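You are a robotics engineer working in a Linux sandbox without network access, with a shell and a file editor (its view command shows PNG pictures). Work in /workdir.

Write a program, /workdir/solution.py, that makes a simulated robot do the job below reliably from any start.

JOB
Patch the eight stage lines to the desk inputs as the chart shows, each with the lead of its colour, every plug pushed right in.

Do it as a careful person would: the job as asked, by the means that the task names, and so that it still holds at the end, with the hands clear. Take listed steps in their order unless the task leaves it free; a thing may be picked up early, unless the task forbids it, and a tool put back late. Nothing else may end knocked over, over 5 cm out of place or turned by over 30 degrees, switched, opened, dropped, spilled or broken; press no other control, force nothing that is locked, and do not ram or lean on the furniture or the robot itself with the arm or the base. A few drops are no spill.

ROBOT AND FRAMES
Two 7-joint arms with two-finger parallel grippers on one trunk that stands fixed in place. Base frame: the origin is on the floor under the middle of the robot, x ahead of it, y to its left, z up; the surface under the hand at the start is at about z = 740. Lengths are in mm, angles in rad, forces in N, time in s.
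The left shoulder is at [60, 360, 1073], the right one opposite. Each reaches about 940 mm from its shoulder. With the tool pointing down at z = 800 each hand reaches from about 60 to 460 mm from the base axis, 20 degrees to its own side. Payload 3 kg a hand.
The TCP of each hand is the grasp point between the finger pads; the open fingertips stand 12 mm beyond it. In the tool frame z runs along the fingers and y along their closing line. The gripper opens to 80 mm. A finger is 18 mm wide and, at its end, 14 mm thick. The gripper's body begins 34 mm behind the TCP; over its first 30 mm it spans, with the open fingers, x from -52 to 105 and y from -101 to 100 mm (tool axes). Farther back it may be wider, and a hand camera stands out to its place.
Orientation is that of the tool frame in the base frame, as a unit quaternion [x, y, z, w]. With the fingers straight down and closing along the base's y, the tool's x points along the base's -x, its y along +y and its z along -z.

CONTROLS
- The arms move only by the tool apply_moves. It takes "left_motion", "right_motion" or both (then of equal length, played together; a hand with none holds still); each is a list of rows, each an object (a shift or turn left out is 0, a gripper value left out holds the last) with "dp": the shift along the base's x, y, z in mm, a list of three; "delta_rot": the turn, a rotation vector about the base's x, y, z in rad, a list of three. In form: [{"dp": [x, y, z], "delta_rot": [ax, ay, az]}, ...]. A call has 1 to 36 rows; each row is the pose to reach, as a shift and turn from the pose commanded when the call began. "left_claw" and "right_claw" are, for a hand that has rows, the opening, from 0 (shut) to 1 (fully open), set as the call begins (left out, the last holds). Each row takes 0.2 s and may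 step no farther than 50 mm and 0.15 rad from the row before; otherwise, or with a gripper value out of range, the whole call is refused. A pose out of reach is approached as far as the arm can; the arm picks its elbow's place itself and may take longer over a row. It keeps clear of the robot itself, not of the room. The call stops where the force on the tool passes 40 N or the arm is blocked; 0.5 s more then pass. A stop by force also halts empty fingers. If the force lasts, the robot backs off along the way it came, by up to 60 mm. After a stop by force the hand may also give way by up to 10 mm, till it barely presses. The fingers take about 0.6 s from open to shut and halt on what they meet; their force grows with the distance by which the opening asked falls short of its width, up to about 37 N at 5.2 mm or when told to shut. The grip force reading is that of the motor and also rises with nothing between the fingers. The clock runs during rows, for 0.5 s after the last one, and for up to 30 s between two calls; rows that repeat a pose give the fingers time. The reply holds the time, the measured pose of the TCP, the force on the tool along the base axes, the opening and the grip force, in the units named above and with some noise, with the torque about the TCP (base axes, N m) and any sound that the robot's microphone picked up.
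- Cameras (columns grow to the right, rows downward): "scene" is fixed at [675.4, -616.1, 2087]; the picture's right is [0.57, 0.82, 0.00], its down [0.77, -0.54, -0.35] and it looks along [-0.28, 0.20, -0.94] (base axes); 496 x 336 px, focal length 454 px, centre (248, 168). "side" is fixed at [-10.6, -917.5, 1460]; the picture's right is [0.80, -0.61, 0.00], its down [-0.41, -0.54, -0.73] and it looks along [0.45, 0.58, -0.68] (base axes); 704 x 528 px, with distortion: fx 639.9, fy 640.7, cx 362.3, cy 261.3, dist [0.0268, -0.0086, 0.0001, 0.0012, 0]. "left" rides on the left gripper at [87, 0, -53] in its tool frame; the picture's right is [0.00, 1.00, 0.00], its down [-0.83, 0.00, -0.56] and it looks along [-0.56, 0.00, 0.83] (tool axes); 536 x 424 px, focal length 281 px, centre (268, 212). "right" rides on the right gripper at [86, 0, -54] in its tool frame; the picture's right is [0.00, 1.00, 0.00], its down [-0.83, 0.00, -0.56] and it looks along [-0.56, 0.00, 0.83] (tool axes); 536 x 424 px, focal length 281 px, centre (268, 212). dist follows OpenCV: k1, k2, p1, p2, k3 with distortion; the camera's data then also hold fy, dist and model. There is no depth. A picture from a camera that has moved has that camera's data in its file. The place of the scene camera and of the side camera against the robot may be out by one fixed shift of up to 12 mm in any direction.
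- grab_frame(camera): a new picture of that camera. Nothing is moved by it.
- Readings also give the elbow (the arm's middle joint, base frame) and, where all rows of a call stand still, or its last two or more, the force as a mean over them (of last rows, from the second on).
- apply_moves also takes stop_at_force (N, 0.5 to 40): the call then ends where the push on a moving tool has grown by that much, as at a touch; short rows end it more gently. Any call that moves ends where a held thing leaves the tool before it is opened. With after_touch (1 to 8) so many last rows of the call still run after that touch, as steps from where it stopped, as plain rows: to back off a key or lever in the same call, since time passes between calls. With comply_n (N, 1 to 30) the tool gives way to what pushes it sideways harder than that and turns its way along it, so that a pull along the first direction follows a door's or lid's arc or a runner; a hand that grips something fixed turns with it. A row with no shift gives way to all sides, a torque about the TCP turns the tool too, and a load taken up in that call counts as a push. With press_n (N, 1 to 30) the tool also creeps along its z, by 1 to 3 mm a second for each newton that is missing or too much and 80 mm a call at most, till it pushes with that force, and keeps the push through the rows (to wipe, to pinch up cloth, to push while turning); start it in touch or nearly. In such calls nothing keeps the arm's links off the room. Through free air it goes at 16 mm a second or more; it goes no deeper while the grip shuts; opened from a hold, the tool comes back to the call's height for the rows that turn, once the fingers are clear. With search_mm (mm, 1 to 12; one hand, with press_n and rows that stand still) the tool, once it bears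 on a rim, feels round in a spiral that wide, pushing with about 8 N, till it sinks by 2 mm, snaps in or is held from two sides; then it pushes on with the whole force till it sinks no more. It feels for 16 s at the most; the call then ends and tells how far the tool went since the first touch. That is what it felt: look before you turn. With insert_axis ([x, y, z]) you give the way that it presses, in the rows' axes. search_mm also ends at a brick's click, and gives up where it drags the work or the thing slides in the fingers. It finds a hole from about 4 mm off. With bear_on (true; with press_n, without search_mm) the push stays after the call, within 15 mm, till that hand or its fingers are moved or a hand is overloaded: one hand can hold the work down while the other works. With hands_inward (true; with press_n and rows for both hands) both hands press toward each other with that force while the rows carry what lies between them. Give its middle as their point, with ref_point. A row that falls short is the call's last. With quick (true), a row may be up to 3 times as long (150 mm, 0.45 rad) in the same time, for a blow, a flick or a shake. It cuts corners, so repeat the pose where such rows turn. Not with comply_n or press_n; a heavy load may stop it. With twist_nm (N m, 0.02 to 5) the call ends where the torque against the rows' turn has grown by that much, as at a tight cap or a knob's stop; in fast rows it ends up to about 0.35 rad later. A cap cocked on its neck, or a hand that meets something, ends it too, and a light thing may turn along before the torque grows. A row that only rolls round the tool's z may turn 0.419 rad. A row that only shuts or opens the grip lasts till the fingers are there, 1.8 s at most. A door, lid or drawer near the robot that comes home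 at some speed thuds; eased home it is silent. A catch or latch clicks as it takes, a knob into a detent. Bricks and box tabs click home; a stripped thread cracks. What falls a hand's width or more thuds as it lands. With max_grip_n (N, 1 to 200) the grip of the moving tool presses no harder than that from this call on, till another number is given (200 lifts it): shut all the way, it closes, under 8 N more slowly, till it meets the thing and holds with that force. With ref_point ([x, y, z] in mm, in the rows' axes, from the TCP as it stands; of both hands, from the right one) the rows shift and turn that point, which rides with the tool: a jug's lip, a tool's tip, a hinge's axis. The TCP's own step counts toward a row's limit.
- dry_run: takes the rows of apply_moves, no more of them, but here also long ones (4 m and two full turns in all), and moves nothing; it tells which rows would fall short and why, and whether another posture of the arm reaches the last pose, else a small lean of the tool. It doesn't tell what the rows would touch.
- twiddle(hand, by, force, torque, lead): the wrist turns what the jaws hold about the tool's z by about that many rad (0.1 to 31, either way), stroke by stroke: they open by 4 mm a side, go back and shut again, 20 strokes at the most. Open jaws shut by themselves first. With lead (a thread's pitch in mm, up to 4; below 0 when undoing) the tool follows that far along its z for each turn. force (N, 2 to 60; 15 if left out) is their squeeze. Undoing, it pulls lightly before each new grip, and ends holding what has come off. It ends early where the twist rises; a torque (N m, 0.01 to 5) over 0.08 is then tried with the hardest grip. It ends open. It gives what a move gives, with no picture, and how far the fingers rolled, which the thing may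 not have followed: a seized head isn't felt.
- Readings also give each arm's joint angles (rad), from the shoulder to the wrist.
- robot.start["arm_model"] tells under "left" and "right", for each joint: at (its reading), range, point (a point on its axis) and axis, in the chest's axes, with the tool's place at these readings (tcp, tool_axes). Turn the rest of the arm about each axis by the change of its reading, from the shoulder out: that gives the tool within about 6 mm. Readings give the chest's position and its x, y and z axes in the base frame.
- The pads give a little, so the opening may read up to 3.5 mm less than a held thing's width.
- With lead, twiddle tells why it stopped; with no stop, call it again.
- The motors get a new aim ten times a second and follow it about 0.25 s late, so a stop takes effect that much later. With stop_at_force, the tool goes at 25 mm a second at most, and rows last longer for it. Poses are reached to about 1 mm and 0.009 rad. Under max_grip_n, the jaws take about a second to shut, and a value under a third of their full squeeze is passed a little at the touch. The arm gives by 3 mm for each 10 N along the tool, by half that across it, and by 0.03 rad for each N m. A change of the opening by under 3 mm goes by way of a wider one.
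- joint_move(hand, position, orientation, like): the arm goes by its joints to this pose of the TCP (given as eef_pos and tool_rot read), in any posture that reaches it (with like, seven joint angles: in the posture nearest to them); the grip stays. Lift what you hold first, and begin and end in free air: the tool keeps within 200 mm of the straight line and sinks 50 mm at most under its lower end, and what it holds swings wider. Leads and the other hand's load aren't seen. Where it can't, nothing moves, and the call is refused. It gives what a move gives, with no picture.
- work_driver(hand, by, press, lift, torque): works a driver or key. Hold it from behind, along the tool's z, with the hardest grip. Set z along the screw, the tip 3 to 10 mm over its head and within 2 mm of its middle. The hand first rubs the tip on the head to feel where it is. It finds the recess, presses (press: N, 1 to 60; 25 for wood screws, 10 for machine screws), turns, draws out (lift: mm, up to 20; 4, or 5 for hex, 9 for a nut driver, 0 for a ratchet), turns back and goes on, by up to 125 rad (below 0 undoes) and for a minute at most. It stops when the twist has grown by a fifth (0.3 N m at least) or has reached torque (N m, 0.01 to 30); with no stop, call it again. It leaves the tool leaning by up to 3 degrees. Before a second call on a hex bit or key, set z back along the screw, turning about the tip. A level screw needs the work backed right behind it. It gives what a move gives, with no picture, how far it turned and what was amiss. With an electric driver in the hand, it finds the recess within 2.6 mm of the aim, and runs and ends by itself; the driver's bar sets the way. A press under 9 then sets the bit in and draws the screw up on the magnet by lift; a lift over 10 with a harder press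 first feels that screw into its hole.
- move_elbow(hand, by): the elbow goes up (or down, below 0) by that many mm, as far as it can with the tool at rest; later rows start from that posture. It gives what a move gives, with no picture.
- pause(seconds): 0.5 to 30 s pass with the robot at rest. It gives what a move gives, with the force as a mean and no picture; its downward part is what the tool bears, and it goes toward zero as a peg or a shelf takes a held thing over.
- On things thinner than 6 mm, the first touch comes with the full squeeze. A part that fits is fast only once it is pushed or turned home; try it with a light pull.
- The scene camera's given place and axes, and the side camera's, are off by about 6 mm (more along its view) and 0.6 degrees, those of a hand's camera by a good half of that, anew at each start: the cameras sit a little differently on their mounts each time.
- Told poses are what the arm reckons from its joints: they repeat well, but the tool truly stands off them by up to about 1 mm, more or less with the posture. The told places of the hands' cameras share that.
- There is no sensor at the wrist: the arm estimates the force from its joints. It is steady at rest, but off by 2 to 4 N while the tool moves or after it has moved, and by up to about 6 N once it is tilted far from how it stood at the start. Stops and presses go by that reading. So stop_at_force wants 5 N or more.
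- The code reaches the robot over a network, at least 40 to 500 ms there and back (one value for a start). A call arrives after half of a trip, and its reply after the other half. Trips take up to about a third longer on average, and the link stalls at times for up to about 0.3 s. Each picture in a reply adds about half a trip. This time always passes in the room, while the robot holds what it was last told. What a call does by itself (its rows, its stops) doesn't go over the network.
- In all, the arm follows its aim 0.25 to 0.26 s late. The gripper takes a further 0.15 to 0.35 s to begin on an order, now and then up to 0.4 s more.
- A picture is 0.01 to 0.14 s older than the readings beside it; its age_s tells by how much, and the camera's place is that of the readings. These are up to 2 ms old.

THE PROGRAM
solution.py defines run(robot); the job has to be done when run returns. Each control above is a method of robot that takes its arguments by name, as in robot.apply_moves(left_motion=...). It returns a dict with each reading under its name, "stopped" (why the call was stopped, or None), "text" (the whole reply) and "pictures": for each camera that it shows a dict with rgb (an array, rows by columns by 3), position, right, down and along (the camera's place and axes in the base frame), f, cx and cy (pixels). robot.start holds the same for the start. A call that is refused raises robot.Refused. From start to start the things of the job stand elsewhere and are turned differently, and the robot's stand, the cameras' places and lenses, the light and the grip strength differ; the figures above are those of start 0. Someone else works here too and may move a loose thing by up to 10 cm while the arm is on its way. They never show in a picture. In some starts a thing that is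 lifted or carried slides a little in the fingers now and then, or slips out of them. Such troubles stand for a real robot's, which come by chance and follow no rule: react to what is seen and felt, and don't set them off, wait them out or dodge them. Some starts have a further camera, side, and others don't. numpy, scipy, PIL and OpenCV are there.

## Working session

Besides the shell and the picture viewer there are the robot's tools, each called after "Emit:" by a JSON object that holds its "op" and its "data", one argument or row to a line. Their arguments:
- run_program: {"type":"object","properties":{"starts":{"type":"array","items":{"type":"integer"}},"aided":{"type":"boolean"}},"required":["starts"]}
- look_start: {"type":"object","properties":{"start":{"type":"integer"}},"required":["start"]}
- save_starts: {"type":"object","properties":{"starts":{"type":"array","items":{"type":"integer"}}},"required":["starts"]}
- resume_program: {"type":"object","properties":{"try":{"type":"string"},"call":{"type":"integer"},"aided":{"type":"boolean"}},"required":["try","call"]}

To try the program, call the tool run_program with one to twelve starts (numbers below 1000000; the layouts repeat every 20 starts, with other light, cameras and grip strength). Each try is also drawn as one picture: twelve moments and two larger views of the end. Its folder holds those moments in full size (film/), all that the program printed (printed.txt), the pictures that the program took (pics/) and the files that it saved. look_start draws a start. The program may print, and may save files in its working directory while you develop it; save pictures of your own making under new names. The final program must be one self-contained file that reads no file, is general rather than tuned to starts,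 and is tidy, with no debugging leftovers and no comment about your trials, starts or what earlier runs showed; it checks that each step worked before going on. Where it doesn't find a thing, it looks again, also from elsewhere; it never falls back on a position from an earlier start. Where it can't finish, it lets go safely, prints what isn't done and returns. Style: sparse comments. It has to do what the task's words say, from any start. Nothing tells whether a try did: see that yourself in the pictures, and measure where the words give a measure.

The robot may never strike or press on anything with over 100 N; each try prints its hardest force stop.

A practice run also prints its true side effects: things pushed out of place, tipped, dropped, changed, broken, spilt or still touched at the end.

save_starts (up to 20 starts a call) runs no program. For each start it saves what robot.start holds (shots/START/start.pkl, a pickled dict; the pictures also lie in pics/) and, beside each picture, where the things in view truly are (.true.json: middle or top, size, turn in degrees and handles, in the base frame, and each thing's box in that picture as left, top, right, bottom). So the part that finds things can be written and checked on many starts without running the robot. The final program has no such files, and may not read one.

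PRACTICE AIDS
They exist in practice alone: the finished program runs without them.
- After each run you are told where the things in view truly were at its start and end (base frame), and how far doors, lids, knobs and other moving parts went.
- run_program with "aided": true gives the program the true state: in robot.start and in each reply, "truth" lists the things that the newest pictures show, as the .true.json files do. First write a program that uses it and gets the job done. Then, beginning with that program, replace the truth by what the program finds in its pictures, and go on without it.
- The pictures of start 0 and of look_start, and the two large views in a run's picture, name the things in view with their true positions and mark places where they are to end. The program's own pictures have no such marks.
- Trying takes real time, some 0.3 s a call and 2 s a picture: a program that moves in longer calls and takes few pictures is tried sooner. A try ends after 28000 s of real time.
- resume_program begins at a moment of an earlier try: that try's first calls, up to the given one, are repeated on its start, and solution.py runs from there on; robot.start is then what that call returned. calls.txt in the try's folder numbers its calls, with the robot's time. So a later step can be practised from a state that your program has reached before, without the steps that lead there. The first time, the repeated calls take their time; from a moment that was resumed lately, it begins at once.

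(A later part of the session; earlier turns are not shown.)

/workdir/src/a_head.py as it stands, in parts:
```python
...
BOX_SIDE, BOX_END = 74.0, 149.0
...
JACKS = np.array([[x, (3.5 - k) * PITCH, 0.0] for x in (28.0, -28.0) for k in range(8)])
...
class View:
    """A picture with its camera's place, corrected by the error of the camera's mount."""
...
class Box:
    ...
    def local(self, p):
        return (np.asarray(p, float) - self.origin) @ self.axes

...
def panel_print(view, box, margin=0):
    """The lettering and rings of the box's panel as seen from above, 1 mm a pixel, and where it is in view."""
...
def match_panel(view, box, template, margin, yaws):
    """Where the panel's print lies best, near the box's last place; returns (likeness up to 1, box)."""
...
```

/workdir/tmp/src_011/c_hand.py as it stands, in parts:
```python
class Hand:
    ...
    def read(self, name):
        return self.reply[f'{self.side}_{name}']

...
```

```bash
cd /workdir && grep -h '^survey' runs/011*/log.txt runs/009*/log.txt | cut -c1-150; grep -h -m3 -i 'stopp' runs/011_start16/log.txt runs/011_start0/log.txt | cut -c100-420; cat > t11.py <<'E'
import sys,glob,pickle,json,time
exec(open('src/a_head.py').read()+open('src/b_see.py').read())
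np.set_printoptions(precision=1,suppress=True,linewidth=200)
def pic(f):
    d=json.load(open(f[:-4]+'.json')); d['rgb']=cv2.imread(f)[:,:,::-1]; return d
run=sys.argv[1]
fs=sorted(glob.glob(f'runs/{run}/n*.pkl'))
o=pickle.load(open(fs[0],'rb')); mount=o['mount']; box=Box(*o['box'])
ps=sorted(glob.glob(f'runs/{run}/pics/*_right.png'))[1:9]
views=[View(pic(f),mount) for f in ps]
pr=[panel_print(v,box) for v in views]
T=np.nan_to_num(np.nanmedian([np.where(s>0,i,np.nan) for i,s in pr],0)).astype(np.float32)
x,y=np.mgrid[6-BOX_SIDE:BOX_SIDE-5,6-BOX_END:BOX_END-5]
d=np.linalg.norm(np.stack([x,y],-1)[:,:,None]-JACKS[:,:2],axis=-1).min(-1)
T2=T*(d>14).astype(np.float32)
for f in fs:
    o=pickle.load(open(f,'rb')); p=dict(o['pictures']['right'])
    if 'held' in f:
        pos,rot=o['pose']
        for k in ('right','down','along'): p[k]=rot@p[k]
        p['position']=pos+rot@p['position']
    v=View(p,mount); seen=panel_print(v,box)[1].mean()
    if seen<0.3: continue
    out=f"{f.split('/')[-1][:-4]:14} {seen:.2f}"
    for t in (T,T2):
        like,b=match_panel(v,box,t,6,np.arange(-1.5,1.6,0.5))
        out+=f" | {like:.2f} {box.local(b.origin)[:2]} {b.yaw-box.yaw:.2f}"
        if like<0.3:
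            like,b=match_panel(v,box,t,120,np.arange(-40,41,2)); out+=f" W {like:.2f} {box.local(b.origin)[:2]} {b.yaw-box.yaw:.1f}"
    print(out)
E
python3 t11.py 011_start16 2>/dev/null; python3 t11.py 011_start3 2>/dev/null | head -22
```

```text
survey 1.0 0.13706924585954203 [ 1.4  0.1 -1.7 -0.   0.   0. ] [ 462.  -313.8  796.9] {'red': [([-156.0, -235.0, -41.0], 0.65), ([-118.0, -235.0, -42.
survey 0.9937862753868103 0.1542935696599842 [-3.3 -3.1  1.2 -0.   0.  -0. ] [ 560.3 -271.2  797. ] {'red': [([-118.0, -234.0, -41.0], 0.68), ([-156.0
survey 1.0 0.2041072667837615 [-1.1  0.2  2.7  0.  -0.   0. ] [ 511.1 -368.6  798.4] {'red': [([-156.0, -235.0, -41.0], 0.68), ([-118.0, -235.0, -40.0
survey 1.0 0.26426440565693005 [ 0.9 -2.1 -1.8  0.   0.  -0. ] [ 460.2 -169.4  797.6] {'red': [([-119.0, -236.0, -41.0], 0.7), ([-157.0, -236.0, -41.0
survey 1.0 0.08234074193569166 [ 1.7  0.6 -2.4 -0.   0.   0. ] [ 462.  -313.9  797.6] {'red': [([-156.0, -235.0, -40.0], 0.65), ([-118.0, -236.0, -42.
survey 0.9949349164962769 0.11954768170348096 [-3.  -2.7  0.8 -0.   0.   0. ] [ 560.3 -271.2  797.3] {'red': [([-118.0, -235.0, -41.0], 0.7), ([-156.0
survey 1.0 0.16676168292038582 [-1.  -0.5  3.5  0.  -0.   0. ] [ 511.  -368.6  797.5] {'red': [([-156.0, -235.0, -41.0], 0.67), ([-118.0, -235.0, -41.
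survey 1.0 0.2617161428318601 [ 1.  -1.6 -1.9  0.   0.  -0. ] [ 460.1 -169.5  797.7] {'red': [([-156.0, -236.0, -41.0], 0.7), ([-119.0, -236.0, -42.0]
.1, -0.1, -0.3, 2.6, -0.0, 0.7, -1.0] stopped in row 10 (right hand): the force on the tool passed its limit at 40 N (the readings are from after the stop); the commanded pose is now the measured one
[0.5, 0.1, -0.6, 2.8, 0.9, 0.3, -2.8] stopped in row 3 (right hand): the force on the tool passed its limit at 97 N (the readings are from after the stop); the commanded pose is now the measured one
0.4, 0.1, -0.3, 2.9, 1.0, 0.0, -2.6] stopped in row 1 (right hand): the force on the tool changed by as much as was asked; the commanded pose now lies on the row's line, as far along as the tool got
5, -0.5, 2.5, 2.6, 1.1, 0.4, 1.6] stopped in row 1 (right hand): the force on the tool passed its limit at 40 N (the readings are from after the stop); the commanded pose is now the measured one
[0.2, 0.3, 0.3, 2.9, 1.0, -0.1, -2.4] stopped in row 1 (right hand): the force on the tool passed its limit at 40 N (the readings are from after the stop); the commanded pose is now the measured one
[0.2, 0.2, 0.1, 3.0, 0.2, -0.1, -1.8] stopped in row 1 (right hand): the force on the tool passed its limit at 40 N (the readings are from after the stop); the commanded pose is now the measured one
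n001_lead      0.59 | 0.66 [ 0.7 -1.2] 0.04 | 0.66 [ 0.6 -1.2] 0.03
n002_pick      0.62 | 0.43 [ 1.1 -3.4] -0.30 | 0.46 [ 1.1 -3.2] -0.23
n003_held      0.98 | 0.69 [ 0.5 -0.5] -0.07 | 0.58 [ 0.3 -0.5] -0.08
n005_partner   0.97 | 0.76 [ 0.7 -0.8] -0.02 | 0.79 [ 0.7 -0.7] 0.01
n007_held      1.00 | 0.57 [0.9 1.9] 0.05 | 0.67 [0.9 1.9] 0.12
n008_TROUBLE   1.00 | 0.57 [-0.6  0.6] 0.11 | 0.67 [-0.6  0.6] 0.15
n009_partner   0.97 | 0.76 [ 0.8 -0.6] -0.01 | 0.78 [ 0.8 -0.6] 0.02
n010_pick      0.68 | 0.78 [0.1 0.6] 0.00 | 0.85 [0.1 0.5] -0.02
n011_TROUBLE   0.68 | 0.77 [0.1 0.5] -0.02 | 0.86 [0.1 0.4] -0.04
n012_held      0.98 | 0.80 [ 0.8 -0.4] -0.01 | 0.70 [ 0.7 -0.4] 0.00
n014_partner   0.97 | 0.74 [ 0.7 -0.7] -0.02 | 0.77 [ 0.8 -0.7] 0.02
n015_pick      0.32 | 0.99 [1.  0.2] -0.00 | 0.96 [0.9 0.1] -0.02
n016_held      1.00 | 0.56 [1.  1.9] 0.06 | 0.68 [0.9 1.9] 0.12
n017_TROUBLE   1.00 | 0.57 [-0.2  0.7] -0.04 | 0.70 [-0.3  0.7] 0.03
n018_partner   0.97 | 0.78 [ 0.9 -0.3] -0.03 | 0.83 [ 0.9 -0.3] -0.01
n019_pick      0.74 | 0.72 [0.3 0.8] 0.08 | 0.77 [0.2 0.8] 0.12
n020_held      1.00 | 0.56 [1.  1.4] 0.09 | 0.66 [1.  1.5] 0.13
n022_lead      0.56 | 0.90 [ 0.4 -1.1] -0.19 | 0.94 [ 0.4 -1.1] -0.13
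n023_pick      0.64 | 0.62 [ 0.1 -3.1] -0.22 | 0.64 [ 0.2 -3.1] -0.22
n024_held      0.64 | 0.56 [1.  0.8] 0.09 | 0.53 [1.  0.7] 0.13
n026_partner   1.00 | 0.77 [ 0.8 -0.1] -0.02 | 0.87 [ 0.8 -0.1] 0.00
n028_TROUBLE   1.00 | 0.02 [1.5 3.8] -1.42 W 0.66 [-72.4 -10.3] -29.7 | 0.04 [ 0.8 -2.4] 0.88 W 0.66 [-72.4 -10.4] -29.8
n029_partner   1.00 | 0.04 [ 1.8 -6. ] -0.68 W 0.70 [-71.8 -10.7] -29.7 | 0.05 [ 1.7 -5.5] -1.02 W 0.73 [-71.8 -10.6] -29.8
n030_pick      0.41 | 0.11 [5.8 3.8] -0.02 W 0.68 [-72.2 -10.5] -29.8 | 0.06 [ 1.1 -2.3] 0.89 W 0.66 [-72.2 -10.5] -29.8
n031_held      1.00 | 0.03 [-3.  6.] -0.09 W 0.51 [-105.   -67.9] -29.5 | 0.05 [-3.7  5.7] -0.10 W 0.52 [-71.5  -8.5] -29.7
n032_TROUBLE   1.00 | 0.04 [2.8 5.9] -1.50 W 0.54 [-106.3  -69.3] -29.7 | 0.05 [2.8 5.9] -1.50 W 0.57 [-72.7 -10.2] -29.8
n033_partner   1.00 | 0.02 [-3.3 -5.2] -1.50 W 0.69 [-71.4 -10.8] -29.7 | 0.03 [ 1.3 -2.1] 1.50 W 0.72 [-71.5 -10.7] -29.8
n034_pick      0.67 | 0.04 [6. 3.] 0.03 W 0.61 [-72.  -10.1] -29.7 | 0.04 [-3.6 -2. ] -1.14 W 0.62 [-66.8  -8.4] -29.9
n035_TROUBLE   0.51 | 0.03 [0.4 1.7] -1.04 W 0.35 [-105.3  -68.5] -29.7 | 0.04 [-4.1 -3.7] -0.20 W 0.31 [ -11.7 -105.2] -29.7
n036_partner   1.00 | 0.02 [ 3.1 -6. ] -0.19 W 0.70 [-71.5 -10.6] -29.7 | 0.04 [ 2.9 -5.8] -0.42 W 0.74 [-71.5 -10.5] -29.8
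n037_pick      0.67 | 0.04 [6.  2.7] -0.35 W 0.63 [-72.  -10.2] -29.7 | 0.06 [-4.1 -5. ] -1.13 W 0.63 [-65.3  -8.1] -29.9
n038_TROUBLE   0.42 | 0.05 [ 2. -5.] 0.63 W 0.41 [-71.9  -9.8] -29.7 | 0.06 [5.9 3.9] 1.50 W 0.47 [-71.8 -10. ] -29.8
n039_TROUBLE   0.60 | 0.03 [-0.8 -6. ] 0.62 W 0.54 [-72.5  -9. ] -29.7 | 0.05 [2.8 1.1] -1.50 W 0.45 [-72.4  -9.2] -29.7
n040_lead      0.56 | 0.04 [5.8 0.8] -1.50 W 0.87 [-72.3 -11.8] -29.7 | 0.05 [ 0.1 -3.2] 0.77 W 0.85 [-72.3 -11.7] -29.7
n041_pick      0.68 | 0.04 [ 6.2 -5.8] 1.50 W 0.46 [-73.8 -13.4] -29.8 | 0.03 [5.9 0.6] 0.04 W 0.62 [-73.7 -13.4] -29.7
n043_lead      0.52 | 0.06 [6.  0.7] -1.50 W 0.86 [-72.3 -11.8] -29.7 | 0.06 [-0.1 -2. ] 1.50 W 0.83 [-72.3 -11.7] -29.7
n044_pick      0.51 | 0.06 [-0.3 -5.5] 1.42 W 0.62 [-58.1  13. ] -29.5 | 0.07 [ 4.3 -1.7] 0.31 W 0.55 [-66.3  -2. ] -29.8
n045_TROUBLE   0.51 | 0.06 [-0.1 -5.3] 1.42 W 0.61 [-57.  15.] -29.4 | 0.07 [ 4.3 -1.6] 0.32 W 0.54 [-65.9  -1.3] -29.8
n046_lead      1.00 | 0.02 [-1.8  0.6] 1.50 W 0.67 [-71.5 -10.8] -29.7 | 0.03 [-3.   5.6] -1.23 W 0.66 [-71.5 -10.8] -29.8
n047_pick      0.91 | 0.03 [3. 3.] -1.50 W 0.58 [-71.3 -10.8] -29.7 | 0.03 [ 5.2 -5.8] -1.50 W 0.49 [-71.4 -10.9] -29.8
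n048_held      0.76 | 0.02 [-0.9  1.9] 0.32 W 0.71 [-67.8  -3.1] -29.9 | 0.03 [-6.1 -4.8] -1.50 W 0.72 [-71.3  -9.9] -29.8
n049_TROUBLE   0.76 | 0.02 [0.1 1.9] -0.48 W 0.72 [-66.9  -1.3] -29.9 | 0.03 [-6.1 -4.3] -1.50 W 0.72 [-71.3  -9.7] -29.8
n050_lead      1.00 | 0.03 [-2.3 -3.3] 1.50 W 0.71 [-71.8 -11.7] -29.7 | 0.04 [-1.  -5.5] 1.50 W 0.74 [-71.9 -11.6] -29.8
n051_pick      0.94 | 0.02 [-4.4 -4.9] -1.50 W 0.48 [-71.5 -10.6] -29.8 | 0.04 [-3.  -2.8] -0.67 W 0.46 [-71.5 -10.7] -29.8
n052_TROUBLE   0.94 | 0.02 [-4.4 -4.1] -0.73 W 0.48 [-71.6 -10.6] -29.7 | 0.04 [-3.  -2.6] -0.60 W 0.46 [-71.5 -10.6] -29.8
n053_lead      1.00 | 0.03 [-1.6 -0.3] 1.50 W 0.68 [-71.3 -10.8] -29.7 | 0.04 [ 2.1 -1.1] 1.50 W 0.71 [-71.4 -10.8] -29.8
n054_pick      0.90 | 0.03 [-2.4  0.1] 1.32 W 0.51 [-75.9 -18.5] -29.7 | 0.06 [-3.3 -4.8] -1.50 W 0.51 [-71.6 -10.7] -29.8
n055_held      0.76 | 0.02 [0.2 3.1] -0.02 W 0.70 [-65.9   0.1] -29.8 | 0.04 [-0.2  3.8] 0.32 W 0.70 [-71.2 -10. ] -29.7
n056_TROUBLE   0.76 | 0.02 [6.1 2.9] -1.50 W 0.74 [-68.5  -4. ] -29.9 | 0.04 [-0.8  4.2] 0.36 W 0.75 [-71.6  -9.8] -29.8
n057_lead      0.50 | 0.03 [0.3 6. ] -1.50 W 0.75 [-71.8 -10.1] -29.5 | 0.04 [ 4.7 -1.1] -0.01 W 0.84 [-71.7 -10.1] -29.7
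n058_pick      0.59 | 0.05 [5.9 3.1] 0.33 W 0.54 [-21.5  79.2] -29.7 | 0.04 [-5.9  5.8] -1.48 W 0.44 [-72.2  -9.6] -29.8
n059_held      0.88 | 0.04 [5.9 2.9] -1.50 W 0.59 [-63.2   5.5] -29.7 | 0.04 [5.8 0.5] -0.83 W 0.66 [-71.8 -10.3] -29.7
n060_TROUBLE   0.88 | 0.04 [5.6 2.8] -1.50 W 0.59 [-63.   6.] -29.7 | 0.04 [5.5 0.4] -0.86 W 0.66 [-71.9 -10.3] -29.7
n061_lead      0.90 | 0.02 [-3.3 -4.6] -0.49 W 0.69 [-60.9   9.3] -29.7 | 0.03 [2.7 0. ] 1.50 W 0.72 [-71.5 -10. ] -29.8
n062_pick      0.66 | 0.04 [3.6 2.9] -1.39 W 0.61 [-76.3 -20.3] -29.7 | 0.05 [ 2.  -0.2] 1.50 W 0.57 [-71.3 -10.7] -29.9
n063_TROUBLE   0.66 | 0.04 [3.5 3. ] -1.50 W 0.60 [-76.7 -20.8] -29.7 | 0.05 [ 2.  -0.3] 1.50 W 0.57 [-71.4 -10.6] -29.9
n064_lead      1.00 | 0.02 [-1.7 -2.4] 1.50 W 0.70 [-71.3 -11.6] -29.8 | 0.02 [ 0.8 -5.6] -0.07 W 0.73 [-71.3 -11.6] -29.8
n067_lead      1.00 | 0.03 [-3.2 -3.8] -0.60 W 0.66 [-71.1 -11. ] -29.7 | 0.03 [ 1.9 -1.8] 1.50 W 0.70 [-71.2 -10.9] -29.8
n070_lead      1.00 | 0.02 [-1.   1.3] 1.45 W 0.55 [-71.3 -10.5] -29.7 | 0.03 [ 1.7 -0.6] 1.50 W 0.60 [-71.3 -10.5] -29.8
n073_end       1.00 | 0.02 [5.5 1.7] -1.50 W 0.71 [-71.8 -10.7] -29.7 | 0.03 [ 1.7 -1.1] 1.50 W 0.73 [-71.8 -10.7] -29.8
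n074_end       1.00 | 0.03 [-4.2 -4.3] -0.59 W 0.70 [-71.5 -11.1] -29.7 | 0.03 [ 2.6 -1.8] 1.50 W 0.69 [-71.6 -11. ] -29.8
n075_end       1.00 | 0.03 [6.1 2. ] -1.50 W 0.71 [-71.9 -10.7] -29.7 | 0.03 [-3.9 -4.6] -1.44 W 0.72 [-71.9 -10.7] -29.8
n076_end       0.91 | 0.03 [-6.  -3.9] -0.79 W 0.69 [-72.2 -10.7] -29.7 | 0.02 [-5.4 -5.9] -1.19 W 0.71 [-72.2 -10.7] -29.8
n001_lead      0.57 | 0.65 [ 0.4 -0.1] 0.01 | 0.67 [ 0.4 -0.1] 0.01
n002_pick      0.60 | 0.46 [ 0.6 -0.7] 0.33 | 0.47 [ 0.4 -0.5] 0.22
n003_held      0.98 | 0.75 [ 1.3 -0. ] 0.06 | 0.77 [1.2 0. ] 0.11
n005_partner   0.94 | 0.75 [-0.3  0.1] 0.08 | 0.79 [-0.3  0.1] 0.11
n007_held      1.00 | 0.60 [-1.5 -0.6] 0.06 | 0.71 [-1.3 -0.5] 0.01
n009_lead      0.53 | 0.90 [ 0.5 -0.3] 0.18 | 0.90 [ 0.4 -0.2] 0.15
n010_pick      0.62 | 0.62 [ 0.2 -1.3] 0.04 | 0.62 [ 0.3 -1.2] 0.08
n011_held      0.52 | 0.72 [1.1 0.5] 0.26 | 0.76 [1.2 0.5] 0.14
n013_partner   1.00 | 0.74 [0.3 0.3] 0.11 | 0.83 [0.4 0.3] 0.12
n014_pick      0.43 | 0.80 [0.3 1. ] -0.05 | 0.91 [0.2 0.8] -0.13
n015_held      1.00 | 0.48 [-1.3 -0.6] -0.02 | 0.62 [-1.2 -0.5] -0.06
n016_held      1.00 | 0.47 [-1. -1.] 0.04 | 0.63 [-0.9 -1. ] 0.03
n017_held      1.00 | 0.49 [-1.6 -1. ] 0.21 | 0.63 [-1.4 -1. ] 0.07
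n019_lead      0.50 | 0.96 [ 0.9 -0.8] 0.05 | 0.98 [ 0.9 -0.7] 0.10
n020_pick      0.62 | 0.54 [-0.6 -2.3] 0.14 | 0.58 [-0.7 -2.1] 0.11
n021_held      0.64 | 0.69 [1.4 0.9] 0.31 | 0.77 [1.4 0.9] 0.28
n023_partner   1.00 | 0.73 [0.9 0.4] 0.07 | 0.85 [0.9 0.3] 0.07
n025_held      0.89 | 0.59 [-1.  -0.9] 0.06 | 0.74 [-0.9 -0.8] 0.05
n027_lead      0.55 | 0.68 [-0.9  0.2] 0.41 | 0.86 [-0.9  0.3] 0.41
n028_pick      0.64 | 0.41 [-0.   2.3] -0.00 | 0.47 [-0.2  2.6] -0.04
n029_held      0.75 | 0.57 [1.7 0.2] 0.07 | 0.69 [1.8 0.1] 0.11
n031_partner   1.00 | 0.66 [ 0.7 -0.1] 0.11 | 0.77 [ 0.7 -0.2] 0.11
```

```bash
cd /workdir && python3 - <<'E'
import json,glob
for s in (0,13):
    f=glob.glob(f'shots/{s}/pics/*scene*.true.json')[0]
    d=json.load(open(f))
    for t in (d if isinstance(d,list) else d.get('things',d)):
        print(s,json.dumps(t)[:230])
    print()
E
cat runs/011_start3/calls.txt | tail -3
```

```text
0 {"name": "red patch lead", "centre": [325.0, -631.0, 752.0], "corners": [[306.0, -568.0, 756.0], [306.0, -679.0, 751.0], [342.0, -677.0, 751.0], [344.0, -568.0, 756.0]], "top_z": 756.0, "box": [157, 214, 196, 246]}
0 {"name": "red plug", "centre": [306.0, -534.0, 756.0], "size": [14.0, 14.0, 72.0], "yaw": 0.0, "tilt": 90, "foot_top_z": [749.0, 763.0], "box": [189, 201, 209, 216]}
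0 {"name": "red plug", "centre": [344.0, -534.0, 756.0], "size": [14.0, 14.0, 72.0], "yaw": -180.0, "tilt": 90, "foot_top_z": [749.0, 763.0], "box": [195, 211, 216, 226]}
0 {"name": "orange patch lead", "centre": [481.0, 4.0, 752.0], "corners": [[463.0, 52.0, 751.0], [462.0, -58.0, 756.0], [500.0, -58.0, 756.0], [493.0, 52.0, 751.0]], "top_z": 756.0, "box": [355, 145, 388, 173]}
0 {"name": "orange plug", "centre": [462.0, -92.0, 756.0], "size": [14.0, 14.0, 72.0], "yaw": -179.0, "tilt": 90, "foot_top_z": [749.0, 763.0], "box": [337, 163, 355, 177]}
0 {"name": "orange plug", "centre": [500.0, -92.0, 756.0], "size": [14.0, 14.0, 72.0], "yaw": -1.0, "tilt": 90, "foot_top_z": [749.0, 763.0], "box": [344, 172, 363, 186]}
0 {"name": "green patch lead", "centre": [560.0, -631.0, 752.0], "corners": [[540.0, -568.0, 756.0], [546.0, -680.0, 751.0], [576.0, -678.0, 751.0], [578.0, -568.0, 756.0]], "top_z": 756.0, "box": [201, 281, 240, 315]}
0 {"name": "green plug", "centre": [540.0, -534.0, 756.0], "size": [14.0, 14.0, 72.0], "yaw": -2.0, "tilt": 90, "foot_top_z": [749.0, 763.0], "box": [232, 266, 253, 282]}
0 {"name": "green plug", "centre": [578.0, -534.0, 756.0], "size": [14.0, 14.0, 72.0], "yaw": -1.0, "tilt": 90, "foot_top_z": [749.0, 763.0], "box": [240, 277, 261, 293]}
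0 {"name": "purple patch lead", "centre": [404.0, -631.0, 752.0], "corners": [[384.0, -568.0, 756.0], [390.0, -679.0, 751.0], [422.0, -679.0, 751.0], [422.0, -568.0, 756.0]], "top_z": 756.0, "box": [172, 236, 210, 269]}
0 {"name": "purple plug", "centre": [384.0, -534.0, 756.0], "size": [14.0, 14.0, 72.0], "yaw": -180.0, "tilt": 90, "foot_top_z": [749.0, 763.0], "box": [202, 222, 223, 237]}
0 {"name": "purple plug", "centre": [422.0, -534.0, 756.0], "size": [14.0, 14.0, 72.0], "yaw": 0.0, "tilt": 90, "foot_top_z": [749.0, 763.0], "box": [210, 232, 231, 248]}
0 {"name": "blue patch lead", "centre": [559.0, 4.0, 752.0], "corners": [[544.0, 50.0, 751.0], [540.0, -58.0, 756.0], [578.0, -58.0, 756.0], [579.0, 47.0, 751.0]], "top_z": 756.0, "box": [371, 165, 405, 193]}
0 {"name": "blue plug", "centre": [540.0, -92.0, 756.0], "size": [14.0, 14.0, 72.0], "yaw": 0.0, "tilt": 90, "foot_top_z": [749.0, 763.0], "box": [353, 182, 372, 197]}
0 {"name": "blue plug", "centre": [578.0, -92.0, 756.0], "size": [14.0, 14.0, 72.0], "yaw": -180.0, "tilt": 90, "foot_top_z": [749.0, 763.0], "box": [361, 192, 380, 206]}
0 {"name": "yellow patch lead", "centre": [325.0, 5.0, 752.0], "corners": [[307.0, 52.0, 751.0], [306.0, -58.0, 756.0], [344.0, -58.0, 756.0], [337.0, 52.0, 751.0]], "top_z": 756.0, "box": [324, 109, 357, 135]}

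13 {"name": "red patch lead", "centre": [424.0, -590.0, 752.0], "corners": [[406.0, -527.0, 756.0], [405.0, -638.0, 751.0], [442.0, -636.0, 751.0], [444.0, -527.0, 756.0]], "top_z": 756.0, "box": [81, 153, 131, 178]}
13 {"name": "red plug", "centre": [406.0, -493.0, 756.0], "size": [14.0, 14.0, 72.0], "yaw": 0.0, "tilt": 90, "foot_top_z": [749.0, 763.0], "box": [129, 149, 160, 156]}
13 {"name": "red plug", "centre": [444.0, -493.0, 756.0], "size": [14.0, 14.0, 72.0], "yaw": -180.0, "tilt": 90, "foot_top_z": [749.0, 763.0], "box": [131, 164, 161, 172]}
13 {"name": "orange patch lead", "centre": [580.0, 46.0, 752.0], "corners": [[562.0, 93.0, 751.0], [562.0, -17.0, 756.0], [600.0, -17.0, 756.0], [592.0, 93.0, 751.0]], "top_z": 756.0, "box": [354, 178, 403, 203]}
13 {"name": "orange plug", "centre": [562.0, -51.0, 756.0], "size": [14.0, 14.0, 72.0], "yaw": -179.0, "tilt": 90, "foot_top_z": [749.0, 763.0], "box": [324, 185, 354, 192]}
13 {"name": "orange plug", "centre": [600.0, -51.0, 756.0], "size": [14.0, 14.0, 72.0], "yaw": -1.0, "tilt": 90, "foot_top_z": [749.0, 763.0], "box": [327, 200, 358, 208]}
13 {"name": "green patch lead", "centre": [659.0, -590.0, 752.0], "corners": [[640.0, -527.0, 756.0], [646.0, -639.0, 751.0], [676.0, -637.0, 751.0], [678.0, -527.0, 756.0]], "top_z": 756.0, "box": [88, 252, 140, 280]}
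13 {"name": "green plug", "centre": [640.0, -493.0, 756.0], "size": [14.0, 14.0, 72.0], "yaw": -2.0, "tilt": 90, "foot_top_z": [749.0, 763.0], "box": [138, 247, 170, 255]}
13 {"name": "green plug", "centre": [678.0, -493.0, 756.0], "size": [14.0, 14.0, 72.0], "yaw": -1.0, "tilt": 90, "foot_top_z": [749.0, 763.0], "box": [139, 264, 172, 272]}
13 {"name": "purple patch lead", "centre": [503.0, -590.0, 752.0], "corners": [[484.0, -527.0, 756.0], [490.0, -638.0, 751.0], [522.0, -638.0, 751.0], [522.0, -527.0, 756.0]], "top_z": 756.0, "box": [83, 185, 134, 211]}
13 {"name": "purple plug", "centre": [484.0, -493.0, 756.0], "size": [14.0, 14.0, 72.0], "yaw": -180.0, "tilt": 90, "foot_top_z": [749.0, 763.0], "box": [132, 180, 163, 188]}
13 {"name": "purple plug", "centre": [522.0, -493.0, 756.0], "size": [14.0, 14.0, 72.0], "yaw": 0.0, "tilt": 90, "foot_top_z": [749.0, 763.0], "box": [133, 196, 165, 204]}
13 {"name": "blue patch lead", "centre": [659.0, 45.0, 752.0], "corners": [[643.0, 91.0, 751.0], [640.0, -17.0, 756.0], [678.0, -17.0, 756.0], [679.0, 88.0, 751.0]], "top_z": 756.0, "box": [361, 211, 410, 237]}
13 {"name": "blue plug", "centre": [640.0, -51.0, 756.0], "size": [14.0, 14.0, 72.0], "yaw": 0.0, "tilt": 90, "foot_top_z": [749.0, 763.0], "box": [330, 217, 361, 225]}
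13 {"name": "blue plug", "centre": [678.0, -51.0, 756.0], "size": [14.0, 14.0, 72.0], "yaw": -180.0, "tilt": 90, "foot_top_z": [749.0, 763.0], "box": [333, 234, 365, 242]}
13 {"name": "yellow patch lead", "centre": [424.0, 46.0, 752.0], "corners": [[406.0, 93.0, 751.0], [406.0, -17.0, 756.0], [444.0, -17.0, 756.0], [436.0, 93.0, 751.0]], "top_z": 756.0, "box": [341, 120, 388, 140]}

222 386.3 s grab_frame
223 389.6 s apply_moves
224 389.8 s grab_frame
```

```bash
cd /workdir && python3 - <<'E'
import json,glob
f=glob.glob(f'shots/0/pics/*scene*.true.json')[0]
d=json.load(open(f))
for t in (d if isinstance(d,list) else d.get('things',d)):
    if 'plug' not in t['name'] and 'lead' not in t['name']: print(json.dumps(t)[:260])
E
```

```text
(no output)
```

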